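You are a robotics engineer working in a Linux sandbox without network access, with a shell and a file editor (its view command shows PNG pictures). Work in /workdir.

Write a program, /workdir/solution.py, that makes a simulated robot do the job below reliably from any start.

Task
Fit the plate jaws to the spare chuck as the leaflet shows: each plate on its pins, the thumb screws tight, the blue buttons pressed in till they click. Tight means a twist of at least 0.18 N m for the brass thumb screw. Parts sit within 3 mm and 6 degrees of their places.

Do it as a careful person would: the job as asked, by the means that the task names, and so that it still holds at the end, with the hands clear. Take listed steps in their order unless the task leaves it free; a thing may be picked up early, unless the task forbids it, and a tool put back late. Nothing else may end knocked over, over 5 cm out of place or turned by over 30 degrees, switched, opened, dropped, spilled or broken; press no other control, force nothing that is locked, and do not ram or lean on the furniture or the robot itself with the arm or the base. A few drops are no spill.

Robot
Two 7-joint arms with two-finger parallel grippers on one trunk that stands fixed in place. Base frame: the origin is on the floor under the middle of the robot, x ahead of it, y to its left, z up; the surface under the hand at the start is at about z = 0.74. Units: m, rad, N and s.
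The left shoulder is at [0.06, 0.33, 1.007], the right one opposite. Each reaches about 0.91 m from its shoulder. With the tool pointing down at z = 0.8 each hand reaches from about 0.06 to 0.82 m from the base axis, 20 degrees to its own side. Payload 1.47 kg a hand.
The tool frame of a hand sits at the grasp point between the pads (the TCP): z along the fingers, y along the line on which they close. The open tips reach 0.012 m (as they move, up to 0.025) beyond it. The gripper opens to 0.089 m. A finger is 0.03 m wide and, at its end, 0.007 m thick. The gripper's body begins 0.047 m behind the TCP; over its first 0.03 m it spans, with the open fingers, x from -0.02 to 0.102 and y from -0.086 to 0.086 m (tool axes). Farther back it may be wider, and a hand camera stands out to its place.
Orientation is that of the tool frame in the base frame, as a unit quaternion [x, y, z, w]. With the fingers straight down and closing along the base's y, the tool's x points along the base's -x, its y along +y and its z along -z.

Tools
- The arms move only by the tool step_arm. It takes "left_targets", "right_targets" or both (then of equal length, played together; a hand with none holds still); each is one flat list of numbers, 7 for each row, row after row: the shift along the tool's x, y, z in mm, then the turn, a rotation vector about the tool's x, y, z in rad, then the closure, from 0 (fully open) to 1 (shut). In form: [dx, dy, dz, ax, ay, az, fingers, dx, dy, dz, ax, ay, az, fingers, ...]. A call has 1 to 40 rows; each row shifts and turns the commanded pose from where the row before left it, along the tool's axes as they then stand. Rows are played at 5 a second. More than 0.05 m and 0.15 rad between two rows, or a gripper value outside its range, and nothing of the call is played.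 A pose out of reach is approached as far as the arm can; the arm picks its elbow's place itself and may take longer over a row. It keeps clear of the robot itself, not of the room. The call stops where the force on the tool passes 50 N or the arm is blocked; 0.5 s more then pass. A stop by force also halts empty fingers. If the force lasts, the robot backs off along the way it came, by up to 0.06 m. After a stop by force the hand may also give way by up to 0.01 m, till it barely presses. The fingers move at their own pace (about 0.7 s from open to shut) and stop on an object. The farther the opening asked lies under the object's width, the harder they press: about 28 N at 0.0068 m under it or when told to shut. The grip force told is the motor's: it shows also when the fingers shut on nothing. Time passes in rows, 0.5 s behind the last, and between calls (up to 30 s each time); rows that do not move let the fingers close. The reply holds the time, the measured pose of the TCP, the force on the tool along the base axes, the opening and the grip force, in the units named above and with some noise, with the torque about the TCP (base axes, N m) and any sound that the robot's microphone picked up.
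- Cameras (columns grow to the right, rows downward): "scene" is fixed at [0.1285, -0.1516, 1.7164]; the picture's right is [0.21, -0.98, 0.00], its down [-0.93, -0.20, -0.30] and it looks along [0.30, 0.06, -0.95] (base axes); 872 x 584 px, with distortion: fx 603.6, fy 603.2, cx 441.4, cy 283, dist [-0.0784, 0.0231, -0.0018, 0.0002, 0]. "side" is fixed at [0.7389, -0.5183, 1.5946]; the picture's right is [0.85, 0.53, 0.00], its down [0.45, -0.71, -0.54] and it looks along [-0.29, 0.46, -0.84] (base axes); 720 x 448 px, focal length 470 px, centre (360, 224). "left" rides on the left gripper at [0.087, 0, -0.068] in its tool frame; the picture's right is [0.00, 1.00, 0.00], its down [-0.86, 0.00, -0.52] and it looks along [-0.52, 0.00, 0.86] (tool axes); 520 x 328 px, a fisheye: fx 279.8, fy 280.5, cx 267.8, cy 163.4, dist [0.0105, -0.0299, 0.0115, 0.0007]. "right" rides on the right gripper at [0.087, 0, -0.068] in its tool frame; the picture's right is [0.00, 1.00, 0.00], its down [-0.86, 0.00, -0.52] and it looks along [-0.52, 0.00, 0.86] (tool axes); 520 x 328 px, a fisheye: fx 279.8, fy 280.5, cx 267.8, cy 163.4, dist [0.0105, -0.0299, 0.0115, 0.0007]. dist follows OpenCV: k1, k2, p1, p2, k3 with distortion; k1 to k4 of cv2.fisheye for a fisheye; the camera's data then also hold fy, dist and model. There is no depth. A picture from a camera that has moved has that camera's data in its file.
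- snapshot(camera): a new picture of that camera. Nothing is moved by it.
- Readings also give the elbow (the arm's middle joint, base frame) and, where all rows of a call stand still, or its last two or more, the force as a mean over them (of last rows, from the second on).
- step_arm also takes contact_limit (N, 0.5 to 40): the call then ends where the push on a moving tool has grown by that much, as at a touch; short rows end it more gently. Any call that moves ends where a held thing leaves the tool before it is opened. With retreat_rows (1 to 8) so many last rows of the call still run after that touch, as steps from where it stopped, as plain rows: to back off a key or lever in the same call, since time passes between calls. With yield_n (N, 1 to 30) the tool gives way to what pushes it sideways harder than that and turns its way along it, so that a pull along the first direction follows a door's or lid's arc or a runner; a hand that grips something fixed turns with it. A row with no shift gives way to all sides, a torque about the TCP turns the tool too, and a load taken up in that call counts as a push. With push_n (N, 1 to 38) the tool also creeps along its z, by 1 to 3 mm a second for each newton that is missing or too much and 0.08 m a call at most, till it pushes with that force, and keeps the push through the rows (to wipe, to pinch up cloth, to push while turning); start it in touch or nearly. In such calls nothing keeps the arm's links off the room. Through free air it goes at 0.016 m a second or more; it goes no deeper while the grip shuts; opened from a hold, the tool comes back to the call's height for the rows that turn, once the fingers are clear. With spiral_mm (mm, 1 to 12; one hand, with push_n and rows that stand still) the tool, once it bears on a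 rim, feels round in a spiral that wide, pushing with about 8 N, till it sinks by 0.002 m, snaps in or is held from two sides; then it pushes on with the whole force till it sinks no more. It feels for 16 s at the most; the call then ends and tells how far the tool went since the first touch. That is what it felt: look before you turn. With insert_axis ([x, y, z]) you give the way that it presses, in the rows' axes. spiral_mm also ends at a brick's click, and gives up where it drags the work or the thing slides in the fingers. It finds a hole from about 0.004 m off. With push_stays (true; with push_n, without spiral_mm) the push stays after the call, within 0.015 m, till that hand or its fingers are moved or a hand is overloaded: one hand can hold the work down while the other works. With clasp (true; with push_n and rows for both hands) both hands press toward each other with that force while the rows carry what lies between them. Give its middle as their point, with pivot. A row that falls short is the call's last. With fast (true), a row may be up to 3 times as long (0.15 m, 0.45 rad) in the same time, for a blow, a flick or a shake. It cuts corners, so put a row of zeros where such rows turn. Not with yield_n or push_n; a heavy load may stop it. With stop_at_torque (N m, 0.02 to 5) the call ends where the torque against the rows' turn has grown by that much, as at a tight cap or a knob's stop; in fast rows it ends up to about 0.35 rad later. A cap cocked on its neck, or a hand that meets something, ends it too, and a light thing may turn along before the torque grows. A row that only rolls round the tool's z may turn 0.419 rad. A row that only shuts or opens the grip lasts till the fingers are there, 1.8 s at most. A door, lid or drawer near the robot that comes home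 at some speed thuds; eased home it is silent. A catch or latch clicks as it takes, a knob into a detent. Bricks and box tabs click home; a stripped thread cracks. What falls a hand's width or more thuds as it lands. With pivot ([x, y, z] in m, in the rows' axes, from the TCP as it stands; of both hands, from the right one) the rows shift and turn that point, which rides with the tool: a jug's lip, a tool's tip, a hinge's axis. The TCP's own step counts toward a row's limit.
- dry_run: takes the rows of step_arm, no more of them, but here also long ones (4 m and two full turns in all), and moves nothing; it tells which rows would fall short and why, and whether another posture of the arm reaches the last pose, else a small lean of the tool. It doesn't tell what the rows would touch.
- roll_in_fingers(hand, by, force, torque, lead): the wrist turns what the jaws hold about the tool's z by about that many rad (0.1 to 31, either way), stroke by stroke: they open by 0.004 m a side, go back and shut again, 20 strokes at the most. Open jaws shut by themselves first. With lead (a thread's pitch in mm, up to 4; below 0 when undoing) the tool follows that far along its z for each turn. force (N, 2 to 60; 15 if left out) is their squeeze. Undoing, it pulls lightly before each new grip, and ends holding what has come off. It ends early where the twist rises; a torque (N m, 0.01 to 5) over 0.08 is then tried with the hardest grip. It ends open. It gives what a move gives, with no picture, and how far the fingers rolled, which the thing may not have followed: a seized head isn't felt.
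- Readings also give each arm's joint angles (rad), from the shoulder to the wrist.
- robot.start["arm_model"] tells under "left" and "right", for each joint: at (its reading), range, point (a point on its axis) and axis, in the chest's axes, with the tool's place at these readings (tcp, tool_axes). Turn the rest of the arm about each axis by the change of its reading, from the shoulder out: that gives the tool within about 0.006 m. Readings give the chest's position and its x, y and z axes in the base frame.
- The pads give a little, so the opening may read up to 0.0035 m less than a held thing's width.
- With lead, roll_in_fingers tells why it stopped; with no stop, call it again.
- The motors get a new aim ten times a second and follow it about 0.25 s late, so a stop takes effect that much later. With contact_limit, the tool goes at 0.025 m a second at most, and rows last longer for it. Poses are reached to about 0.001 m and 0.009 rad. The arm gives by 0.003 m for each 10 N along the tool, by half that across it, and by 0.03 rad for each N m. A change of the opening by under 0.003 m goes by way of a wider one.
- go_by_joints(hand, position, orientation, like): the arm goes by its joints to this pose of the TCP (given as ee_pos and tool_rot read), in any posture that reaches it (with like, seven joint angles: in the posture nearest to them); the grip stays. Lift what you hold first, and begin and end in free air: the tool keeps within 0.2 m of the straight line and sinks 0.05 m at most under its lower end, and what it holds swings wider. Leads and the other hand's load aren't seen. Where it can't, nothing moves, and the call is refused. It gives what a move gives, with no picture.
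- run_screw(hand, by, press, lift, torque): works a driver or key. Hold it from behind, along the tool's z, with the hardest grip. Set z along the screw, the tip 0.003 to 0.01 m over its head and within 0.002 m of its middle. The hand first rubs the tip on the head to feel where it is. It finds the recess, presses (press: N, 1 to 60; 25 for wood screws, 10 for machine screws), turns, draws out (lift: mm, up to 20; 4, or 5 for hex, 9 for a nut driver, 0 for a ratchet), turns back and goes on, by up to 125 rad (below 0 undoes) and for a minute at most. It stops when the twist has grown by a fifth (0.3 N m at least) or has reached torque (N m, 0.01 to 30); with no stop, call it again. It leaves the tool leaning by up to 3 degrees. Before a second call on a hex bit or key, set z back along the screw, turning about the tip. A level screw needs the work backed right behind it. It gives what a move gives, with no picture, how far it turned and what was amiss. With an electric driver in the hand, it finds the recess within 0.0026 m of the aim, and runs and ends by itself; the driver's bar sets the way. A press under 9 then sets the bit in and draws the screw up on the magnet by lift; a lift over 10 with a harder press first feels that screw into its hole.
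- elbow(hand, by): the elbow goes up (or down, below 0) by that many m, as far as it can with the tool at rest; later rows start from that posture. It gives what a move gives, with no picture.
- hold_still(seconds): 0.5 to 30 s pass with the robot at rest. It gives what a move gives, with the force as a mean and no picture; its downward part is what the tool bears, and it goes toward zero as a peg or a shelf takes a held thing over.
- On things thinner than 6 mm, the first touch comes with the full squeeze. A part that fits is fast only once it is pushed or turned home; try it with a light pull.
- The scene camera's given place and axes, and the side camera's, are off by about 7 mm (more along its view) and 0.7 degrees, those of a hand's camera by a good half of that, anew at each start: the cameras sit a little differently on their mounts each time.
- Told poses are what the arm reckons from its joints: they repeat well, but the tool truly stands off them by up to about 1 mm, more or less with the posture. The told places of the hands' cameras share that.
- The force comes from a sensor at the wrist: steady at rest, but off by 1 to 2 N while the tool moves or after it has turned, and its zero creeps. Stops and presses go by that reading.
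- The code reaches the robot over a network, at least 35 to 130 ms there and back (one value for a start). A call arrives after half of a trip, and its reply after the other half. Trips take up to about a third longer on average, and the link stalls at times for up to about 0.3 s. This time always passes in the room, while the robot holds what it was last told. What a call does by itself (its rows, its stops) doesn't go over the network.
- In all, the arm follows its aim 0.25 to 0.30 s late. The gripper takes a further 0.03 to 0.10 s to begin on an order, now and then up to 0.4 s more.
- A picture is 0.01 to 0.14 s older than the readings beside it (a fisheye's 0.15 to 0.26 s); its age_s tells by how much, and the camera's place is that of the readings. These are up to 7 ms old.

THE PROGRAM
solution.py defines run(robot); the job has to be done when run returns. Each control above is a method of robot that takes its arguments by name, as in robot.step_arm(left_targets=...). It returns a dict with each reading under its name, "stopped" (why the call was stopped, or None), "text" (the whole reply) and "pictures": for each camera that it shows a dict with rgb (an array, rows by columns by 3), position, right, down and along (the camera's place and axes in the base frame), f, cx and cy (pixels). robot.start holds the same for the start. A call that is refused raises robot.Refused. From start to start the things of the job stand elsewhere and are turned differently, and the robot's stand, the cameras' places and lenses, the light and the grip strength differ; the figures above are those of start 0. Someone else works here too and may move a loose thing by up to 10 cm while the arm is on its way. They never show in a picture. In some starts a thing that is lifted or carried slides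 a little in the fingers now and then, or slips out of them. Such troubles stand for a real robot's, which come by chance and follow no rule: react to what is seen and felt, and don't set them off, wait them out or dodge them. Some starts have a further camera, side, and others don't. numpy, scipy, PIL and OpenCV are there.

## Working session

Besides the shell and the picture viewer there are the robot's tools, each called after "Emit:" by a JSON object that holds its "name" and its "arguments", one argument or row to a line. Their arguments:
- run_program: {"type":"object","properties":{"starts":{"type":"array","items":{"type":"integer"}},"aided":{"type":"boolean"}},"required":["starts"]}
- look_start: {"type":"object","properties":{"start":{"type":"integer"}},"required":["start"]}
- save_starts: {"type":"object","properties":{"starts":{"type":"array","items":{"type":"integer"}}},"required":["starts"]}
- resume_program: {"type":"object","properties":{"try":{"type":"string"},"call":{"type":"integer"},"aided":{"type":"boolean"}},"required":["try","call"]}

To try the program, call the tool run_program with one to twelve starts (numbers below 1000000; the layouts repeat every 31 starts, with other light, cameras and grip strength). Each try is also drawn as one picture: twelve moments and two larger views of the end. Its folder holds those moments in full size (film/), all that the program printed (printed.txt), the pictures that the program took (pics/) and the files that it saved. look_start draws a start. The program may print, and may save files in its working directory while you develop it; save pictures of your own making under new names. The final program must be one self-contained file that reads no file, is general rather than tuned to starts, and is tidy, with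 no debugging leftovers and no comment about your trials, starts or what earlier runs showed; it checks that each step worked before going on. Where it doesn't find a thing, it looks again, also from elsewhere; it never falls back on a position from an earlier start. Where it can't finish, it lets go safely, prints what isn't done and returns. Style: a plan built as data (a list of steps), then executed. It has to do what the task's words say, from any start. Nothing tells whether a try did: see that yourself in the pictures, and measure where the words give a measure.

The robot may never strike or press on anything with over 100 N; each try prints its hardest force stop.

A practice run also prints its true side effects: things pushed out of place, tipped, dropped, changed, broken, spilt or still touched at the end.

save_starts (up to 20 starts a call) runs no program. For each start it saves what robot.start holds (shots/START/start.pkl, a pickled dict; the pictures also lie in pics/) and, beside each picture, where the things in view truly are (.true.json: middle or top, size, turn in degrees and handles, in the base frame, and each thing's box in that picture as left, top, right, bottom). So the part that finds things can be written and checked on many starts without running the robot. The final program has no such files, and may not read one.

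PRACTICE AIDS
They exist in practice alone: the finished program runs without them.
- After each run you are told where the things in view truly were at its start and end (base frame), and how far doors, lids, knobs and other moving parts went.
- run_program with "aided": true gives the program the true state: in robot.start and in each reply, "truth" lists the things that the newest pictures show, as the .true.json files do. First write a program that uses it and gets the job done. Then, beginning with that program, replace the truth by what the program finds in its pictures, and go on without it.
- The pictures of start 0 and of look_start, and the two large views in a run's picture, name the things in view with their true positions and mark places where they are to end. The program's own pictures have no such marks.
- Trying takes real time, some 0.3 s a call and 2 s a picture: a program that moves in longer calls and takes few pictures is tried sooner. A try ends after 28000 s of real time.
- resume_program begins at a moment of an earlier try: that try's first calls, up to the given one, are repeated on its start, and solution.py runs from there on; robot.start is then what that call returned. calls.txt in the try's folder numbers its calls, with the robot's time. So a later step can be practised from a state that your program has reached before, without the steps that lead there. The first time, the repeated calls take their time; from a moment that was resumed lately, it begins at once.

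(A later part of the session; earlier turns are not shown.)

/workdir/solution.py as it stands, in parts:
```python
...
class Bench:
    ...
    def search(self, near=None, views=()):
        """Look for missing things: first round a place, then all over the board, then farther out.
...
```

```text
start 1033: the program ran to its end; ended at 1147 s after 590 calls; force stops 0; side effects: none; picture: runs/051_start1033/film.png
truly, at the start (base frame, m): aluminium jaw plate middle [0.473, 0.273, 0.765], turned -90.0 degrees; aluminium jaw plate middle [0.621, 0.273, 0.765], turned -90.0 degrees; aluminium jaw plate middle [0.473, 0.18, 0.765], turned -90.0 degrees; aluminium jaw plate middle [0.621, 0.18, 0.765], turned -90.0 degrees; brass thumb screw middle [0.532, -0.071, 0.769], turned -76.0 degrees; brass thumb screw middle [0.662, 0.106, 0.769], turned 126.0 degrees; brass thumb screw middle [0.646, -0.063, 0.769], turned -81.0 degrees; brass thumb screw middle [0.566, -0.249, 0.757], turned -173.0 degrees; blue rubber button middle [0.638, -0.224, 0.765], turned 97.0 degrees; blue rubber button middle [0.508, -0.254, 0.753], turned 4.0 degrees; blue rubber button middle [0.414, 0.096, 0.765], turned -148.0 degrees; blue rubber button middle [0.602, -0.075, 0.765], turned -120.0 degrees; blue rubber button middle [0.73, -0.219, 0.749], turned 95.0 degrees; blue rubber button middle [0.676, 0.045, 0.765], turned 74.0 degrees; blue rubber button middle [0.448, -0.058, 0.765], turned -141.0 degrees; blue rubber button middle [0.396, -0.287, 0.753], turned -77.0 degrees
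truly, at the end (base frame, m): aluminium jaw plate middle [0.602, 0.03, 0.817], turned -4.0 degrees; aluminium jaw plate middle [0.467, 0.038, 0.817], turned 176.0 degrees; aluminium jaw plate middle [0.531, -0.033, 0.817], turned -93.0 degrees; aluminium jaw plate middle [0.538, 0.101, 0.817], turned 87.0 degrees; brass thumb screw middle [0.532, -0.02, 0.822], turned -131.0 degrees; brass thumb screw middle [0.538, 0.088, 0.822], turned 112.0 degrees; brass thumb screw middle [0.481, 0.037, 0.822], turned -33.0 degrees; brass thumb screw middle [0.589, 0.031, 0.822], turned 94.0 degrees; blue rubber button middle [0.457, 0.002, 0.827], turned 52.0 degrees; blue rubber button middle [0.462, 0.074, 0.827], turned 19.0 degrees; blue rubber button middle [0.575, 0.106, 0.827], turned -103.0 degrees; blue rubber button middle [0.612, 0.066, 0.827], turned 166.0 degrees; blue rubber button middle [0.566, -0.042, 0.827], turned -18.0 degrees; blue rubber button middle [0.607, -0.006, 0.827], turned -135.0 degrees; blue rubber button middle [0.494, -0.039, 0.827], turned -141.0 degrees; blue rubber button middle [0.503, 0.11, 0.827], turned -153.0 degrees
Done: find the board
Done: find the plates, screws and buttons
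Done: stand awkward screws and buttons in the racks
Done: set a plate on the pins of the right jaw
set a plate on the pins of the left jaw: the left arm was stopped in row 23 (left hand): the held thing left the tool; the commanded pose is now the measured one
Done: set a plate on the pins of the left jaw
Done: set a plate on the pins of the far jaw
Done: set a plate on the pins of the near jaw
set a thumb screw into the right plate: the right arm was stopped in row 3 (right hand): the held thing left the tool; the commanded pose is now the measured one
Done: set a thumb screw into the right plate
Done: set a thumb screw into the left plate
Done: set a thumb screw into the far plate
Done: set a thumb screw into the near plate
Done: run down the thumb screw of the right plate
Done: run down the thumb screw of the left plate
Done: run down the thumb screw of the far plate
Done: run down the thumb screw of the near plate
Done: tighten the thumb screw of the right plate
Done: tighten the thumb screw of the left plate
Done: tighten the thumb screw of the far plate
Done: tighten the thumb screw of the near plate
Done: set button 1 into the far plate
Done: set button 2 into the far plate
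Done: set button 1 into the right plate
Done: set button 2 into the right plate
Done: set button 1 into the left plate
Done: press button 1 of the left plate till it clicks
Done: set button 2 into the left plate
Done: set button 1 into the near plate
Done: set button 2 into the near plate
Done: look the work over
Done: take the hands clear

start 1034: the program ran to its end; ended at 970 s after 480 calls; force stops 0; side effects: none; picture: runs/051_start1034/film.png
truly, at the start (base frame, m): aluminium jaw plate middle [0.323, 0.223, 0.765], turned -90.0 degrees; aluminium jaw plate middle [0.471, 0.223, 0.765], turned -90.0 degrees; aluminium jaw plate middle [0.323, 0.13, 0.765], turned -90.0 degrees; aluminium jaw plate middle [0.471, 0.13, 0.765], turned -90.0 degrees; brass thumb screw middle [0.248, -0.172, 0.769], turned -145.0 degrees; brass thumb screw middle [0.239, -0.253, 0.757], turned -101.0 degrees; brass thumb screw middle [0.447, -0.263, 0.774], turned 123.0 degrees; brass thumb screw middle [0.293, -0.294, 0.769], turned 59.0 degrees; blue rubber button middle [0.25, 0.069, 0.765], turned 48.0 degrees; blue rubber button middle [0.536, -0.146, 0.765], turned -83.0 degrees; blue rubber button middle [0.385, -0.292, 0.765], turned 145.0 degrees; blue rubber button middle [0.236, 0.005, 0.753], turned 127.0 degrees; blue rubber button middle [0.262, -0.104, 0.765], turned 143.0 degrees; blue rubber button middle [0.519, -0.023, 0.765], turned 173.0 degrees; blue rubber button middle [0.495, -0.27, 0.765], turned 106.0 degrees; blue rubber button middle [0.337, 0.077, 0.765], turned -76.0 degrees
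truly, at the end (base frame, m): aluminium jaw plate middle [0.318, -0.01, 0.817], turned 176.0 degrees; aluminium jaw plate middle [0.452, -0.02, 0.817], turned -4.0 degrees; aluminium jaw plate middle [0.391, 0.052, 0.817], turned 85.0 degrees; aluminium jaw plate middle [0.38, -0.082, 0.817], turned -95.0 degrees; brass thumb screw middle [0.39, 0.038, 0.822], turned 179.0 degrees; brass thumb screw middle [0.439, -0.02, 0.822], turned -124.0 degrees; brass thumb screw middle [0.381, -0.069, 0.822], turned 39.0 degrees; brass thumb screw middle [0.331, -0.011, 0.822], turned 38.0 degrees; blue rubber button middle [0.427, 0.056, 0.827], turned 33.0 degrees; blue rubber button middle [0.416, -0.092, 0.827], turned -81.0 degrees; blue rubber button middle [0.314, 0.027, 0.827], turned -50.0 degrees; blue rubber button middle [0.356, 0.062, 0.827], turned -128.0 degrees; blue rubber button middle [0.344, -0.087, 0.827], turned -127.0 degrees; blue rubber button middle [0.457, -0.057, 0.827], turned -127.0 degrees; blue rubber button middle [0.308, -0.045, 0.827], turned 60.0 degrees; blue rubber button middle [0.463, 0.015, 0.827], turned -151.0 degrees
Done: find the board
Done: find the plates, screws and buttons
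Done: stand awkward screws and buttons in the racks
Done: set a plate on the pins of the right jaw
Done: set a plate on the pins of the left jaw
Done: set a plate on the pins of the far jaw
Done: set a plate on the pins of the near jaw
Done: set a thumb screw into the right plate
Done: set a thumb screw into the left plate
Done: set a thumb screw into the far plate
Done: set a thumb screw into the near plate
Done: run down the thumb screw of the right plate
Done: run down the thumb screw of the left plate
Done: run down the thumb screw of the far plate
Done: run down the thumb screw of the near plate
Done: tighten the thumb screw of the right plate
Done: tighten the thumb screw of the left plate
Done: tighten the thumb screw of the far plate
Done: tighten the thumb screw of the near plate
Done: set button 1 into the far plate
Done: set button 2 into the far plate
Done: set button 1 into the right plate
Done: press button 1 of the right plate till it clicks
Done: set button 2 into the right plate
Done: set button 1 into the left plate
Done: set button 2 into the left plate
Done: set button 1 into the near plate
Done: press button 1 of the near plate till it clicks
Done: set button 2 into the near plate
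Done: press button 2 of the near plate till it clicks
Done: look the work over
Done: take the hands clear

start 1035: the program ran to its end; ended at 1064 s after 532 calls; force stops 0; side effects: none; picture: runs/051_start1035/film.png
truly, at the start (base frame, m): aluminium jaw plate middle [0.323, 0.272, 0.765], turned -90.0 degrees; aluminium jaw plate middle [0.471, 0.272, 0.765], turned -90.0 degrees; aluminium jaw plate middle [0.323, 0.179, 0.765], turned -90.0 degrees; aluminium jaw plate middle [0.471, 0.179, 0.765], turned -90.0 degrees; brass thumb screw middle [0.266, 0.095, 0.769], turned -45.0 degrees; brass thumb screw middle [0.252, -0.141, 0.769], turned -51.0 degrees; brass thumb screw middle [0.286, -0.244, 0.769], turned -14.0 degrees; brass thumb screw middle [0.529, -0.212, 0.774], turned -136.0 degrees; blue rubber button middle [0.226, -0.062, 0.749], turned -111.0 degrees; blue rubber button middle [0.499, 0.029, 0.765], turned -19.0 degrees; blue rubber button middle [0.406, -0.256, 0.753], turned -47.0 degrees; blue rubber button middle [0.346, -0.254, 0.753], turned -110.0 degrees; blue rubber button middle [0.251, -0.192, 0.765], turned -46.0 degrees; blue rubber button middle [0.227, 0.031, 0.749], turned -95.0 degrees; blue rubber button middle [0.497, 0.078, 0.765], turned 159.0 degrees; blue rubber button middle [0.286, -0.014, 0.765], turned -75.0 degrees
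truly, at the end (base frame, m): aluminium jaw plate middle [0.318, 0.036, 0.817], turned 178.0 degrees; aluminium jaw plate middle [0.452, 0.03, 0.817], turned -2.0 degrees; aluminium jaw plate middle [0.382, -0.034, 0.817], turned -93.0 degrees; aluminium jaw plate middle [0.388, 0.1, 0.817], turned 87.0 degrees; brass thumb screw middle [0.382, -0.021, 0.822], turned -24.0 degrees; brass thumb screw middle [0.388, 0.087, 0.822], turned -80.0 degrees; brass thumb screw middle [0.331, 0.036, 0.822], turned -5.0 degrees; brass thumb screw middle [0.439, 0.03, 0.822], turned -90.0 degrees; blue rubber button middle [0.425, 0.106, 0.827], turned -124.0 degrees; blue rubber button middle [0.458, -0.007, 0.827], turned -34.0 degrees; blue rubber button middle [0.309, 0.0, 0.827], turned 103.0 degrees; blue rubber button middle [0.311, 0.072, 0.827], turned -111.0 degrees; blue rubber button middle [0.353, 0.109, 0.827], turned -31.0 degrees; blue rubber button middle [0.418, -0.044, 0.827], turned -101.0 degrees; blue rubber button middle [0.461, 0.065, 0.827], turned 174.0 degrees; blue rubber button middle [0.346, -0.04, 0.827], turned -90.0 degrees
Done: find the board
Done: find the plates, screws and buttons
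Done: stand awkward screws and buttons in the racks
Done: set a plate on the pins of the right jaw
Done: set a plate on the pins of the left jaw
Done: set a plate on the pins of the far jaw
Done: set a plate on the pins of the near jaw
Done: set a thumb screw into the right plate
Done: set a thumb screw into the left plate
Done: set a thumb screw into the far plate
Done: set a thumb screw into the near plate
Done: run down the thumb screw of the right plate
Done: run down the thumb screw of the left plate
Done: run down the thumb screw of the far plate
Done: run down the thumb screw of the near plate
Done: tighten the thumb screw of the right plate
Done: tighten the thumb screw of the left plate
Done: tighten the thumb screw of the far plate
Done: tighten the thumb screw of the near plate
Done: set button 1 into the far plate
Done: set button 2 into the far plate
Done: set button 1 into the right plate
Done: set button 2 into the right plate
Done: press button 2 of the right plate till it clicks
Done: set button 1 into the left plate
Done: press button 1 of the left plate till it clicks
Done: set button 2 into the left plate
Done: set button 1 into the near plate
Done: set button 2 into the near plate
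Done: look the work over
Done: take the hands clear
```

```bash
cd /workdir; python - <<'E'
import cv2,glob,re,numpy as np
ends,tops=[],[]
for s in range(1024,1036):
    d=f'runs/051_start{s}'
    i=cv2.imread(sorted(glob.glob(d+'/film/*.png'))[-1]); i=cv2.resize(i,(400,268),interpolation=cv2.INTER_AREA)
    cv2.putText(i,str(s),(5,18),0,0.6,(0,255,255),2); ends.append(i)
    p=sorted((int(m[1]),q) for q in glob.glob(d+'/pics/*.png') if (m:=re.search(r'(\d+)_(left|right)\.png',q)))[-1][1]
    i=cv2.imread(p)[0:268,60:460].copy(); cv2.putText(i,str(s),(5,18),0,0.6,(0,0,255),2); tops.append(i)
for n,l in (('ends051',ends),('tops051',tops)):
    cv2.imwrite(f'v/{n}.png',np.vstack([np.hstack(l[k:k+4]) for k in (0,4,8)]))
E
for s in $(seq 1024 1035); do cmp runs/051_start$s/solution.py solution.py || echo differs $s; done; grep -c "Not done" runs/051_start*/printed.txt | grep -v ":0"
```

```text
(no output)
```

View /workdir/v/tops051.png

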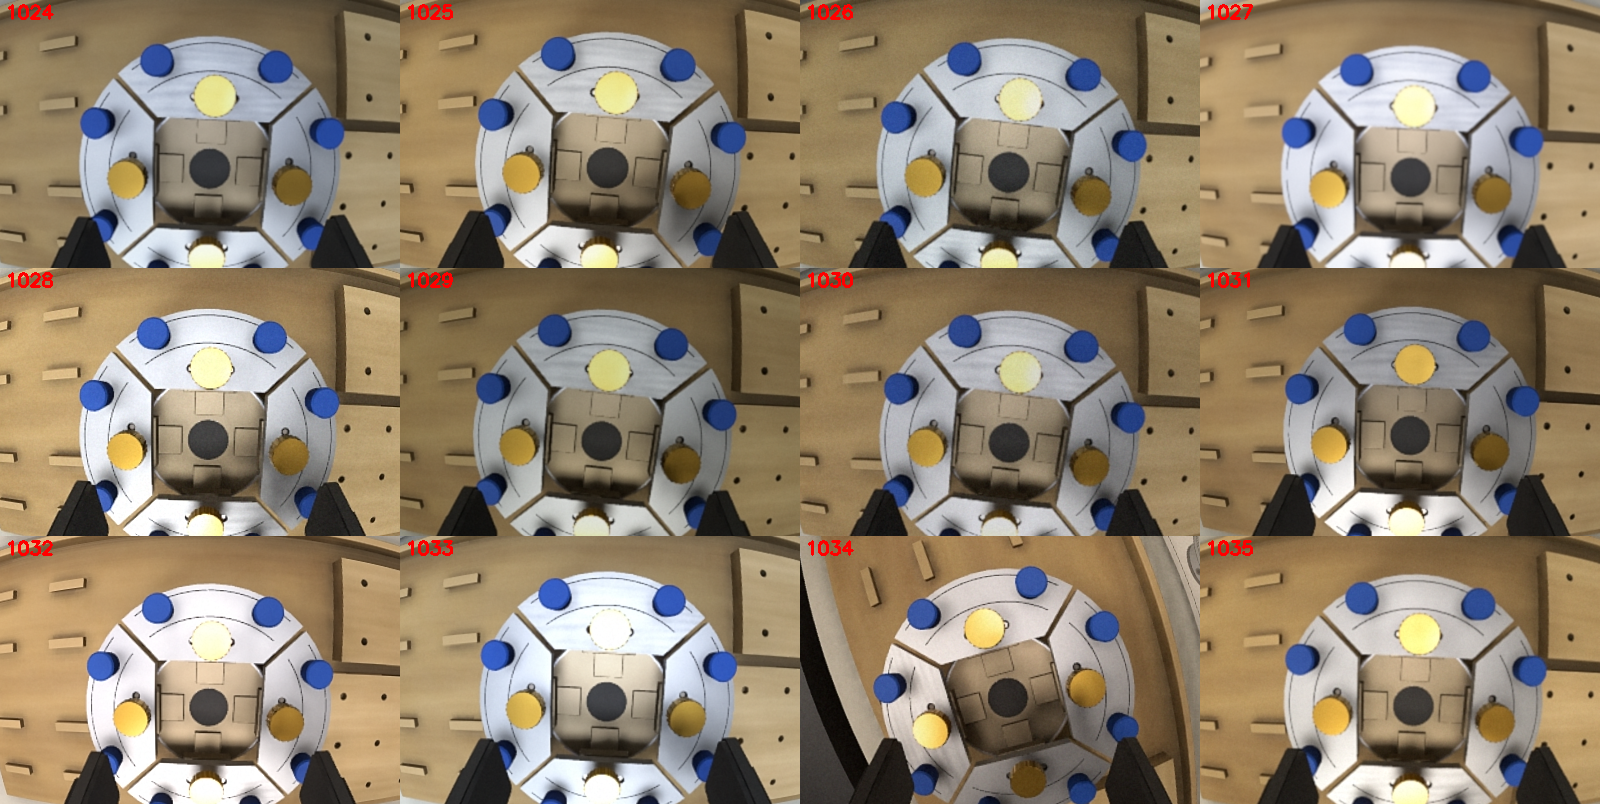

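View /workdir/v/ends051.png

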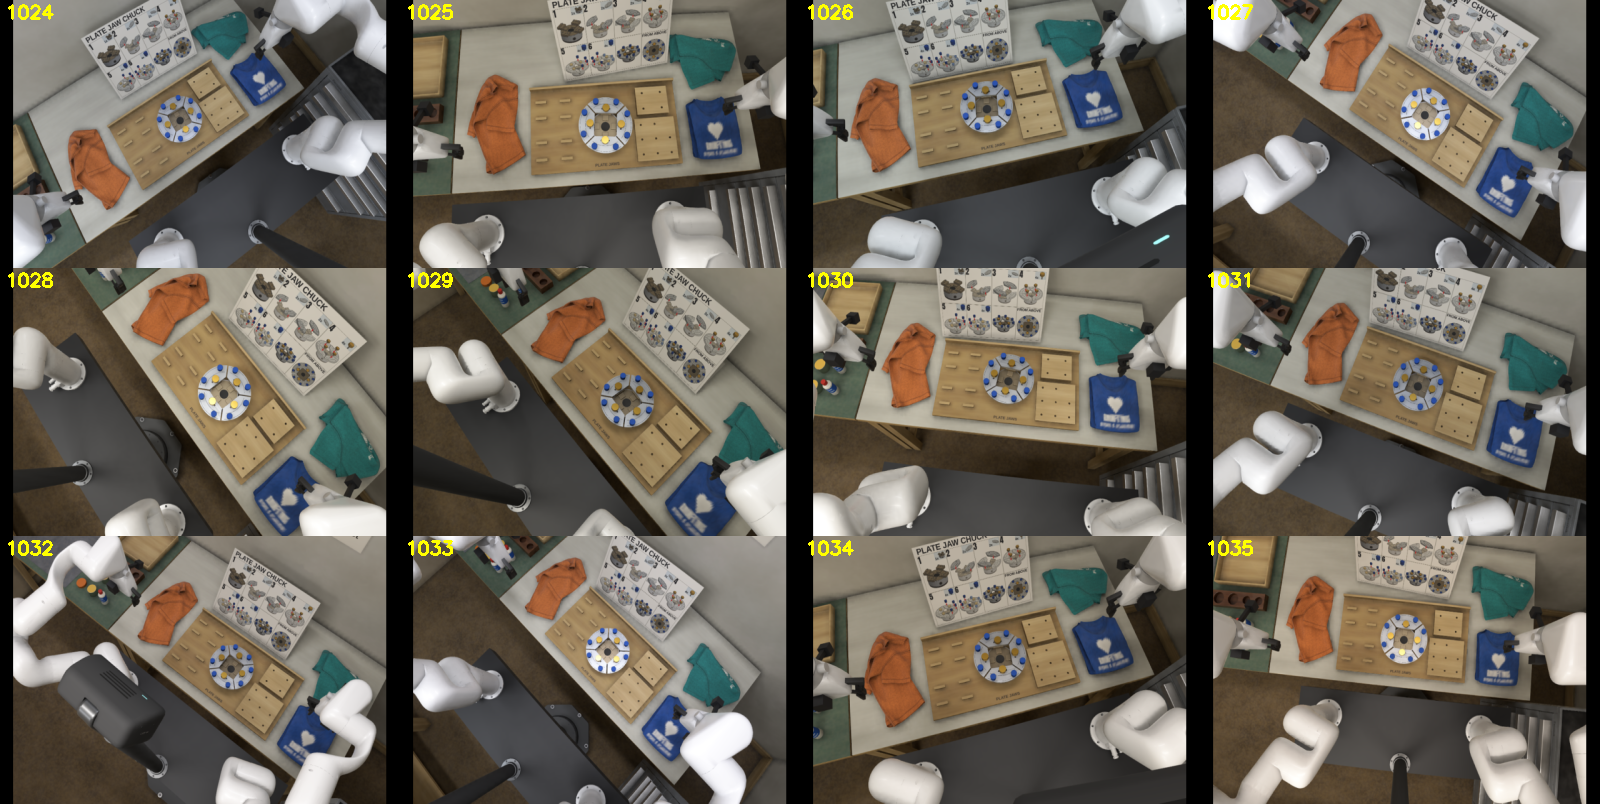

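Emit:
{"name": "run_program", "arguments": {
  "starts": [1036,1037,1038,1039,1040,1041,1042,1043,1044,1045,1046,1047]
}}

```text
start 1036: the program ran to its end; ended at 1800 s after 1017 calls; force stops 0; side effects: none; picture: runs/052_start1036/film.png
truly, at the start (base frame, m): aluminium jaw plate middle [0.323, 0.223, 0.765], turned -90.0 degrees; aluminium jaw plate middle [0.471, 0.223, 0.765], turned -90.0 degrees; aluminium jaw plate middle [0.323, 0.13, 0.765], turned -90.0 degrees; aluminium jaw plate middle [0.471, 0.13, 0.765], turned -90.0 degrees; brass thumb screw middle [0.231, -0.027, 0.757], turned 39.0 degrees; brass thumb screw middle [0.445, -0.235, 0.774], turned -90.0 degrees; brass thumb screw middle [0.422, -0.116, 0.769], turned -80.0 degrees; brass thumb screw middle [0.247, -0.105, 0.769], turned -108.0 degrees; blue rubber button middle [0.228, -0.157, 0.753], turned -124.0 degrees; blue rubber button middle [0.371, -0.11, 0.765], turned -90.0 degrees; blue rubber button middle [0.223, -0.242, 0.753], turned 82.0 degrees; blue rubber button middle [0.279, -0.289, 0.765], turned -86.0 degrees; blue rubber button middle [0.46, -0.31, 0.749], turned 169.0 degrees; blue rubber button middle [0.519, -0.057, 0.765], turned 26.0 degrees; blue rubber button middle [0.292, 0.003, 0.765], turned 119.0 degrees; blue rubber button middle [0.484, -0.115, 0.765], turned 133.0 degrees
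truly, at the end (base frame, m): aluminium jaw plate middle [0.452, -0.015, 0.817], turned 0.0 degrees; aluminium jaw plate middle [0.317, -0.015, 0.817], turned 180.0 degrees; aluminium jaw plate middle [0.385, -0.082, 0.817], turned -90.0 degrees; aluminium jaw plate middle [0.385, 0.052, 0.817], turned 90.0 degrees; brass thumb screw middle [0.385, -0.069, 0.828], turned 36.0 degrees; brass thumb screw middle [0.385, 0.039, 0.828], turned -57.0 degrees; brass thumb screw middle [0.439, -0.015, 0.828], turned -123.0 degrees; brass thumb screw middle [0.294, -0.07, 0.761], turned -92.0 degrees; blue rubber button middle [0.228, -0.157, 0.753], turned -124.0 degrees; blue rubber button middle [0.337, -0.15, 0.77], turned -151.0 degrees; blue rubber button middle [0.223, -0.242, 0.753], turned 82.0 degrees; blue rubber button middle [0.279, -0.289, 0.765], turned -86.0 degrees; blue rubber button middle [0.338, -0.202, 0.77], turned 118.0 degrees; blue rubber button middle [0.519, -0.057, 0.765], turned 26.0 degrees; blue rubber button middle [0.503, -0.165, 0.779], turned 139.0 degrees; blue rubber button middle [0.484, -0.115, 0.765], turned 133.0 degrees
Done: find the board
Done: find the plates, screws and buttons
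stand awkward screws and buttons in the racks: the hand met something on its way down
Done: stand awkward screws and buttons in the racks
Done: set a plate on the pins of the right jaw
Done: set a plate on the pins of the left jaw
Done: set a plate on the pins of the far jaw
Done: set a plate on the pins of the near jaw
set a thumb screw into the right plate: the thumb screw does not show where it should be
Done: set a thumb screw into the right plate
Done: set a thumb screw into the left plate
Done: set a thumb screw into the far plate
set a thumb screw into the near plate: no thumb screw is to be seen
set a thumb screw into the near plate: no thumb screw is to be seen
set a thumb screw into the near plate: no thumb screw is to be seen
set a thumb screw into the near plate: no thumb screw is to be seen
set a thumb screw into the near plate: no thumb screw is to be seen
set a thumb screw into the near plate: no thumb screw is to be seen
set a thumb screw into the near plate: no thumb screw is to be seen
set a thumb screw into the near plate: no thumb screw is to be seen
Not done:
  set a thumb screw into the near plate
  run down the thumb screw of the right plate
  run down the thumb screw of the left plate
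  run down the thumb screw of the far plate
  run down the thumb screw of the near plate
  tighten the thumb screw of the right plate
  tighten the thumb screw of the left plate
  tighten the thumb screw of the far plate
  tighten the thumb screw of the near plate
  set button 1 into the far plate
  press button 1 of the far plate till it clicks
  set button 2 into the far plate
  press button 2 of the far plate till it clicks
  set button 1 into the right plate
  press button 1 of the right plate till it clicks
  set button 2 into the right plate
  press button 2 of the right plate till it clicks
  set button 1 into the left plate
  press button 1 of the left plate till it clicks
  set button 2 into the left plate
  press button 2 of the left plate till it clicks
  set button 1 into the near plate
  press button 1 of the near plate till it clicks
  set button 2 into the near plate
  press button 2 of the near plate till it clicks
  look the work over
  take the hands clear

start 1037: the program ran to its end; ended at 960 s after 482 calls; force stops 0; side effects: none; picture: runs/052_start1037/film.png
truly, at the start (base frame, m): aluminium jaw plate middle [0.523, 0.222, 0.765], turned -90.0 degrees; aluminium jaw plate middle [0.671, 0.222, 0.765], turned -90.0 degrees; aluminium jaw plate middle [0.523, 0.129, 0.765], turned -90.0 degrees; aluminium jaw plate middle [0.671, 0.129, 0.765], turned -90.0 degrees; brass thumb screw middle [0.732, -0.063, 0.769], turned 36.0 degrees; brass thumb screw middle [0.609, -0.302, 0.757], turned 39.0 degrees; brass thumb screw middle [0.432, -0.189, 0.757], turned -55.0 degrees; brass thumb screw middle [0.71, -0.116, 0.769], turned -70.0 degrees; blue rubber button middle [0.665, -0.107, 0.765], turned 178.0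 degrees; blue rubber button middle [0.508, -0.29, 0.765], turned 62.0 degrees; blue rubber button middle [0.485, -0.254, 0.77], turned -90.0 degrees; blue rubber button middle [0.727, -0.001, 0.765], turned -10.0 degrees; blue rubber button middle [0.588, -0.202, 0.77], turned 38.0 degrees; blue rubber button middle [0.457, -0.061, 0.765], turned -61.0 degrees; blue rubber button middle [0.421, -0.133, 0.749], turned 118.0 degrees; blue rubber button middle [0.488, -0.006, 0.765], turned 11.0 degrees
truly, at the end (base frame, m): aluminium jaw plate middle [0.516, -0.013, 0.817], turned 178.0 degrees; aluminium jaw plate middle [0.651, -0.018, 0.817], turned -2.0 degrees; aluminium jaw plate middle [0.582, -0.083, 0.817], turned -92.0 degrees; aluminium jaw plate middle [0.586, 0.051, 0.817], turned 88.0 degrees; brass thumb screw middle [0.586, 0.038, 0.822], turned 33.0 degrees; brass thumb screw middle [0.53, -0.014, 0.822], turned -59.0 degrees; brass thumb screw middle [0.638, -0.018, 0.822], turned -76.0 degrees; brass thumb screw middle [0.582, -0.07, 0.822], turned -163.0 degrees; blue rubber button middle [0.657, -0.054, 0.827], turned 178.0 degrees; blue rubber button middle [0.51, 0.023, 0.827], turned -43.0 degrees; blue rubber button middle [0.55, 0.06, 0.827], turned -90.0 degrees; blue rubber button middle [0.66, 0.017, 0.827], turned 50.0 degrees; blue rubber button middle [0.618, -0.091, 0.827], turned 52.0 degrees; blue rubber button middle [0.622, 0.058, 0.827], turned -61.0 degrees; blue rubber button middle [0.508, -0.049, 0.827], turned -109.0 degrees; blue rubber button middle [0.546, -0.089, 0.827], turned 8.0 degrees
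Done: find the board
Done: find the plates, screws and buttons
Done: stand awkward screws and buttons in the racks
Done: set a plate on the pins of the right jaw
Done: set a plate on the pins of the left jaw
Done: set a plate on the pins of the far jaw
Done: set a plate on the pins of the near jaw
Done: set a thumb screw into the right plate
Done: set a thumb screw into the left plate
Done: set a thumb screw into the far plate
Done: set a thumb screw into the near plate
Done: run down the thumb screw of the right plate
Done: run down the thumb screw of the left plate
Done: run down the thumb screw of the far plate
Done: run down the thumb screw of the near plate
Done: tighten the thumb screw of the right plate
Done: tighten the thumb screw of the left plate
Done: tighten the thumb screw of the far plate
Done: tighten the thumb screw of the near plate
Done: set button 1 into the far plate
Done: set button 2 into the far plate
Done: set button 1 into the right plate
Done: press button 1 of the right plate till it clicks
Done: set button 2 into the right plate
Done: set button 1 into the left plate
Done: set button 2 into the left plate
Done: set button 1 into the near plate
Done: set button 2 into the near plate
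Done: look the work over
Done: take the hands clear

start 1038: the program ran to its end; ended at 927 s after 473 calls; force stops 0; side effects: none; picture: runs/052_start1038/film.png
truly, at the start (base frame, m): aluminium jaw plate middle [0.323, 0.273, 0.765], turned -90.0 degrees; aluminium jaw plate middle [0.471, 0.273, 0.765], turned -90.0 degrees; aluminium jaw plate middle [0.323, 0.18, 0.765], turned -90.0 degrees; aluminium jaw plate middle [0.471, 0.18, 0.765], turned -90.0 degrees; brass thumb screw middle [0.254, 0.05, 0.769], turned 27.0 degrees; brass thumb screw middle [0.515, -0.086, 0.774], turned -121.0 degrees; brass thumb screw middle [0.401, -0.243, 0.769], turned -150.0 degrees; brass thumb screw middle [0.523, -0.008, 0.769], turned 70.0 degrees; blue rubber button middle [0.321, -0.238, 0.765], turned -160.0 degrees; blue rubber button middle [0.224, -0.063, 0.753], turned -96.0 degrees; blue rubber button middle [0.491, -0.225, 0.765], turned -3.0 degrees; blue rubber button middle [0.387, -0.057, 0.765], turned 172.0 degrees; blue rubber button middle [0.228, 0.004, 0.753], turned 111.0 degrees; blue rubber button middle [0.535, -0.141, 0.765], turned 131.0 degrees; blue rubber button middle [0.52, 0.044, 0.765], turned -168.0 degrees; blue rubber button middle [0.259, -0.255, 0.753], turned -107.0 degrees
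truly, at the end (base frame, m): aluminium jaw plate middle [0.318, 0.037, 0.817], turned 177.0 degrees; aluminium jaw plate middle [0.453, 0.032, 0.817], turned -3.0 degrees; aluminium jaw plate middle [0.383, -0.033, 0.817], turned -93.0 degrees; aluminium jaw plate middle [0.388, 0.102, 0.817], turned 87.0 degrees; brass thumb screw middle [0.388, 0.088, 0.822], turned 26.0 degrees; brass thumb screw middle [0.383, -0.02, 0.822], turned -133.0 degrees; brass thumb screw middle [0.331, 0.037, 0.822], turned -138.0 degrees; brass thumb screw middle [0.439, 0.032, 0.822], turned 79.0 degrees; blue rubber button middle [0.312, 0.073, 0.827], turned 95.0 degrees; blue rubber button middle [0.353, 0.111, 0.827], turned -96.0 degrees; blue rubber button middle [0.418, -0.042, 0.827], turned 12.0 degrees; blue rubber button middle [0.346, -0.039, 0.827], turned 170.0 degrees; blue rubber button middle [0.425, 0.108, 0.827], turned -36.0 degrees; blue rubber button middle [0.462, 0.067, 0.827], turned 174.0 degrees; blue rubber button middle [0.459, -0.005, 0.827], turned -108.0 degrees; blue rubber button middle [0.309, 0.001, 0.827], turned -76.0 degrees
Done: find the board
Done: find the plates, screws and buttons
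Done: stand awkward screws and buttons in the racks
Done: set a plate on the pins of the right jaw
Done: set a plate on the pins of the left jaw
Done: set a plate on the pins of the far jaw
Done: set a plate on the pins of the near jaw
Done: set a thumb screw into the right plate
Done: set a thumb screw into the left plate
Done: set a thumb screw into the far plate
Done: set a thumb screw into the near plate
Done: run down the thumb screw of the right plate
Done: run down the thumb screw of the left plate
Done: run down the thumb screw of the far plate
Done: run down the thumb screw of the near plate
Done: tighten the thumb screw of the right plate
Done: tighten the thumb screw of the left plate
Done: tighten the thumb screw of the far plate
Done: tighten the thumb screw of the near plate
Done: set button 1 into the far plate
Done: set button 2 into the far plate
Done: set button 1 into the right plate
Done: set button 2 into the right plate
Done: press button 2 of the right plate till it clicks
Done: set button 1 into the left plate
Done: set button 2 into the left plate
Done: set button 1 into the near plate
Done: set button 2 into the near plate
Done: look the work over
Done: take the hands clear

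start 1039: the program ran to its end; ended at 1059 s after 537 calls; force stops 0; side effects: none; picture: runs/052_start1039/film.png
truly, at the start (base frame, m): aluminium jaw plate middle [0.423, 0.222, 0.765], turned -90.0 degrees; aluminium jaw plate middle [0.571, 0.222, 0.765], turned -90.0 degrees; aluminium jaw plate middle [0.423, 0.129, 0.765], turned -90.0 degrees; aluminium jaw plate middle [0.571, 0.129, 0.765], turned -90.0 degrees; brass thumb screw middle [0.56, -0.118, 0.769], turned 26.0 degrees; brass thumb screw middle [0.632, -0.047, 0.769], turned 97.0 degrees; brass thumb screw middle [0.614, -0.096, 0.769], turned 69.0 degrees; brass thumb screw middle [0.356, -0.077, 0.769], turned 94.0 degrees; blue rubber button middle [0.326, -0.246, 0.749], turned 89.0 degrees; blue rubber button middle [0.586, -0.284, 0.765], turned 43.0 degrees; blue rubber button middle [0.499, -0.31, 0.749], turned 24.0 degrees; blue rubber button middle [0.328, 0.093, 0.753], turned -13.0 degrees; blue rubber button middle [0.417, 0.078, 0.765], turned -94.0 degrees; blue rubber button middle [0.359, -0.138, 0.77], turned 47.0 degrees; blue rubber button middle [0.369, 0.014, 0.765], turned -15.0 degrees; blue rubber button middle [0.599, 0.013, 0.765], turned 102.0 degrees
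truly, at the end (base frame, m): aluminium jaw plate middle [0.551, -0.018, 0.817], turned -2.0 degrees; aluminium jaw plate middle [0.417, -0.013, 0.817], turned 178.0 degrees; aluminium jaw plate middle [0.487, 0.051, 0.817], turned 88.0 degrees; aluminium jaw plate middle [0.482, -0.083, 0.817], turned -92.0 degrees; brass thumb screw middle [0.482, -0.07, 0.822], turned 78.0 degrees; brass thumb screw middle [0.486, 0.038, 0.822], turned 116.0 degrees; brass thumb screw middle [0.538, -0.018, 0.822], turned 65.0 degrees; brass thumb screw middle [0.43, -0.014, 0.822], turned 64.0 degrees; blue rubber button middle [0.446, -0.089, 0.827], turned 110.0 degrees; blue rubber button middle [0.411, 0.023, 0.827], turned -168.0 degrees; blue rubber button middle [0.408, -0.049, 0.827], turned -44.0 degrees; blue rubber button middle [0.523, 0.057, 0.827], turned 17.0 degrees; blue rubber button middle [0.518, -0.092, 0.827], turned -137.0 degrees; blue rubber button middle [0.451, 0.06, 0.827], turned 31.0 degrees; blue rubber button middle [0.56, 0.017, 0.827], turned 60.0 degrees; blue rubber button middle [0.557, -0.055, 0.827], turned 57.0 degrees
Done: find the board
Done: find the plates, screws and buttons
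Done: stand awkward screws and buttons in the racks
Done: set a plate on the pins of the right jaw
Done: set a plate on the pins of the left jaw
Done: set a plate on the pins of the far jaw
Done: set a plate on the pins of the near jaw
Done: set a thumb screw into the right plate
Done: set a thumb screw into the left plate
Done: set a thumb screw into the far plate
Done: set a thumb screw into the near plate
Done: run down the thumb screw of the right plate
Done: run down the thumb screw of the left plate
Done: run down the thumb screw of the far plate
Done: run down the thumb screw of the near plate
Done: tighten the thumb screw of the right plate
Done: tighten the thumb screw of the left plate
Done: tighten the thumb screw of the far plate
Done: tighten the thumb screw of the near plate
Done: set button 1 into the far plate
Done: set button 2 into the far plate
Done: set button 1 into the right plate
Done: press button 1 of the right plate till it clicks
Done: set button 2 into the right plate
Done: set button 1 into the left plate
Done: set button 2 into the left plate
Done: set button 1 into the near plate
set button 2 into the near plate: no button can be gripped where it lies
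Done: set button 2 into the near plate
Done: look the work over
Done: take the hands clear

start 1040: the program ran to its end; ended at 1008 s after 492 calls; force stops 0; side effects: none; picture: runs/052_start1040/film.png
truly, at the start (base frame, m): aluminium jaw plate middle [0.323, 0.273, 0.765], turned -90.0 degrees; aluminium jaw plate middle [0.471, 0.273, 0.765], turned -90.0 degrees; aluminium jaw plate middle [0.323, 0.18, 0.765], turned -90.0 degrees; aluminium jaw plate middle [0.471, 0.18, 0.765], turned -90.0 degrees; brass thumb screw middle [0.542, -0.191, 0.774], turned -84.0 degrees; brass thumb screw middle [0.445, -0.185, 0.774], turned -90.0 degrees; brass thumb screw middle [0.288, -0.249, 0.757], turned -25.0 degrees; brass thumb screw middle [0.508, 0.113, 0.769], turned -69.0 degrees; blue rubber button middle [0.502, 0.062, 0.765], turned 26.0 degrees; blue rubber button middle [0.384, -0.257, 0.753], turned -30.0 degrees; blue rubber button middle [0.248, -0.167, 0.765], turned 145.0 degrees; blue rubber button middle [0.29, -0.034, 0.765], turned -125.0 degrees; blue rubber button middle [0.44, -0.261, 0.749], turned 173.0 degrees; blue rubber button middle [0.43, -0.224, 0.765], turned 57.0 degrees; blue rubber button middle [0.49, 0.021, 0.765], turned 87.0 degrees; blue rubber button middle [0.498, -0.048, 0.765], turned 32.0 degrees
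truly, at the end (base frame, m): aluminium jaw plate middle [0.317, 0.039, 0.817], turned 175.0 degrees; aluminium jaw plate middle [0.451, 0.027, 0.817], turned -5.0 degrees; aluminium jaw plate middle [0.378, -0.033, 0.817], turned -96.0 degrees; aluminium jaw plate middle [0.39, 0.1, 0.817], turned 84.0 degrees; brass thumb screw middle [0.379, -0.02, 0.822], turned -97.0 degrees; brass thumb screw middle [0.438, 0.028, 0.822], turned -98.0 degrees; brass thumb screw middle [0.33, 0.039, 0.822], turned -100.0 degrees; brass thumb screw middle [0.389, 0.087, 0.822], turned -110.0 degrees; blue rubber button middle [0.462, 0.062, 0.827], turned 41.0 degrees; blue rubber button middle [0.306, 0.004, 0.827], turned 119.0 degrees; blue rubber button middle [0.355, 0.111, 0.827], turned 145.0 degrees; blue rubber button middle [0.341, -0.037, 0.827], turned -110.0 degrees; blue rubber button middle [0.427, 0.104, 0.827], turned -175.0 degrees; blue rubber button middle [0.313, 0.076, 0.827], turned -33.0 degrees; blue rubber button middle [0.413, -0.044, 0.827], turned 130.0 degrees; blue rubber button middle [0.455, -0.01, 0.827], turned 122.0 degrees
Done: find the board
Done: find the plates, screws and buttons
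Done: stand awkward screws and buttons in the racks
Done: set a plate on the pins of the right jaw
Done: set a plate on the pins of the left jaw
Done: set a plate on the pins of the far jaw
Done: set a plate on the pins of the near jaw
Done: set a thumb screw into the right plate
Done: set a thumb screw into the left plate
Done: set a thumb screw into the far plate
Done: set a thumb screw into the near plate
Done: run down the thumb screw of the right plate
Done: run down the thumb screw of the left plate
Done: run down the thumb screw of the far plate
Done: run down the thumb screw of the near plate
Done: tighten the thumb screw of the right plate
Done: tighten the thumb screw of the left plate
Done: tighten the thumb screw of the far plate
Done: tighten the thumb screw of the near plate
Done: set button 1 into the far plate
Done: press button 1 of the far plate till it clicks
Done: set button 2 into the far plate
Done: set button 1 into the right plate
Done: press button 1 of the right plate till it clicks
Done: set button 2 into the right plate
Done: set button 1 into the left plate
Done: set button 2 into the left plate
Done: set button 1 into the near plate
Done: press button 1 of the near plate till it clicks
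Done: set button 2 into the near plate
Done: look the work over
Done: take the hands clear

start 1041: the program ran to its end; ended at 997 s after 499 calls; force stops 0; side effects: none; picture: runs/052_start1041/film.png
truly, at the start (base frame, m): aluminium jaw plate middle [0.373, 0.273, 0.765], turned -90.0 degrees; aluminium jaw plate middle [0.521, 0.273, 0.765], turned -90.0 degrees; aluminium jaw plate middle [0.373, 0.18, 0.765], turned -90.0 degrees; aluminium jaw plate middle [0.521, 0.18, 0.765], turned -90.0 degrees; brass thumb screw middle [0.422, -0.252, 0.757], turned 64.0 degrees; brass thumb screw middle [0.278, 0.004, 0.757], turned 121.0 degrees; brass thumb screw middle [0.553, -0.115, 0.774], turned -90.0 degrees; brass thumb screw middle [0.318, -0.049, 0.769], turned -139.0 degrees; blue rubber button middle [0.331, -0.267, 0.749], turned 134.0 degrees; blue rubber button middle [0.467, -0.264, 0.749], turned -7.0 degrees; blue rubber button middle [0.562, 0.019, 0.765], turned -77.0 degrees; blue rubber button middle [0.345, 0.11, 0.765], turned 174.0 degrees; blue rubber button middle [0.363, -0.059, 0.765], turned -67.0 degrees; blue rubber button middle [0.519, -0.063, 0.765], turned -27.0 degrees; blue rubber button middle [0.563, -0.053, 0.765], turned -14.0 degrees; blue rubber button middle [0.531, -0.236, 0.765], turned 133.0 degrees
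truly, at the end (base frame, m): aluminium jaw plate middle [0.368, 0.036, 0.817], turned 178.0 degrees; aluminium jaw plate middle [0.502, 0.031, 0.817], turned -3.0 degrees; aluminium jaw plate middle [0.433, -0.033, 0.817], turned -92.0 degrees; aluminium jaw plate middle [0.438, 0.102, 0.817], turned 87.0 degrees; brass thumb screw middle [0.381, 0.036, 0.822], turned -16.0 degrees; brass thumb screw middle [0.437, 0.088, 0.822], turned 68.0 degrees; brass thumb screw middle [0.489, 0.032, 0.822], turned -120.0 degrees; brass thumb screw middle [0.433, -0.02, 0.822], turned -173.0 degrees; blue rubber button middle [0.402, 0.111, 0.827], turned 27.0 degrees; blue rubber button middle [0.362, 0.073, 0.827], turned -71.0 degrees; blue rubber button middle [0.508, -0.005, 0.827], turned -92.0 degrees; blue rubber button middle [0.474, 0.108, 0.827], turned 84.0 degrees; blue rubber button middle [0.397, -0.039, 0.827], turned -67.0 degrees; blue rubber button middle [0.512, 0.067, 0.827], turned -102.0 degrees; blue rubber button middle [0.468, -0.042, 0.827], turned 1.0 degrees; blue rubber button middle [0.359, 0.001, 0.827], turned 103.0 degrees
Done: find the board
Done: find the plates, screws and buttons
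Done: stand awkward screws and buttons in the racks
Done: set a plate on the pins of the right jaw
Done: set a plate on the pins of the left jaw
Done: set a plate on the pins of the far jaw
Done: set a plate on the pins of the near jaw
Done: set a thumb screw into the right plate
Done: set a thumb screw into the left plate
Done: set a thumb screw into the far plate
Done: set a thumb screw into the near plate
Done: run down the thumb screw of the right plate
Done: run down the thumb screw of the left plate
Done: run down the thumb screw of the far plate
Done: run down the thumb screw of the near plate
Done: tighten the thumb screw of the right plate
Done: tighten the thumb screw of the left plate
Done: tighten the thumb screw of the far plate
Done: tighten the thumb screw of the near plate
Done: set button 1 into the far plate
Done: set button 2 into the far plate
Done: set button 1 into the right plate
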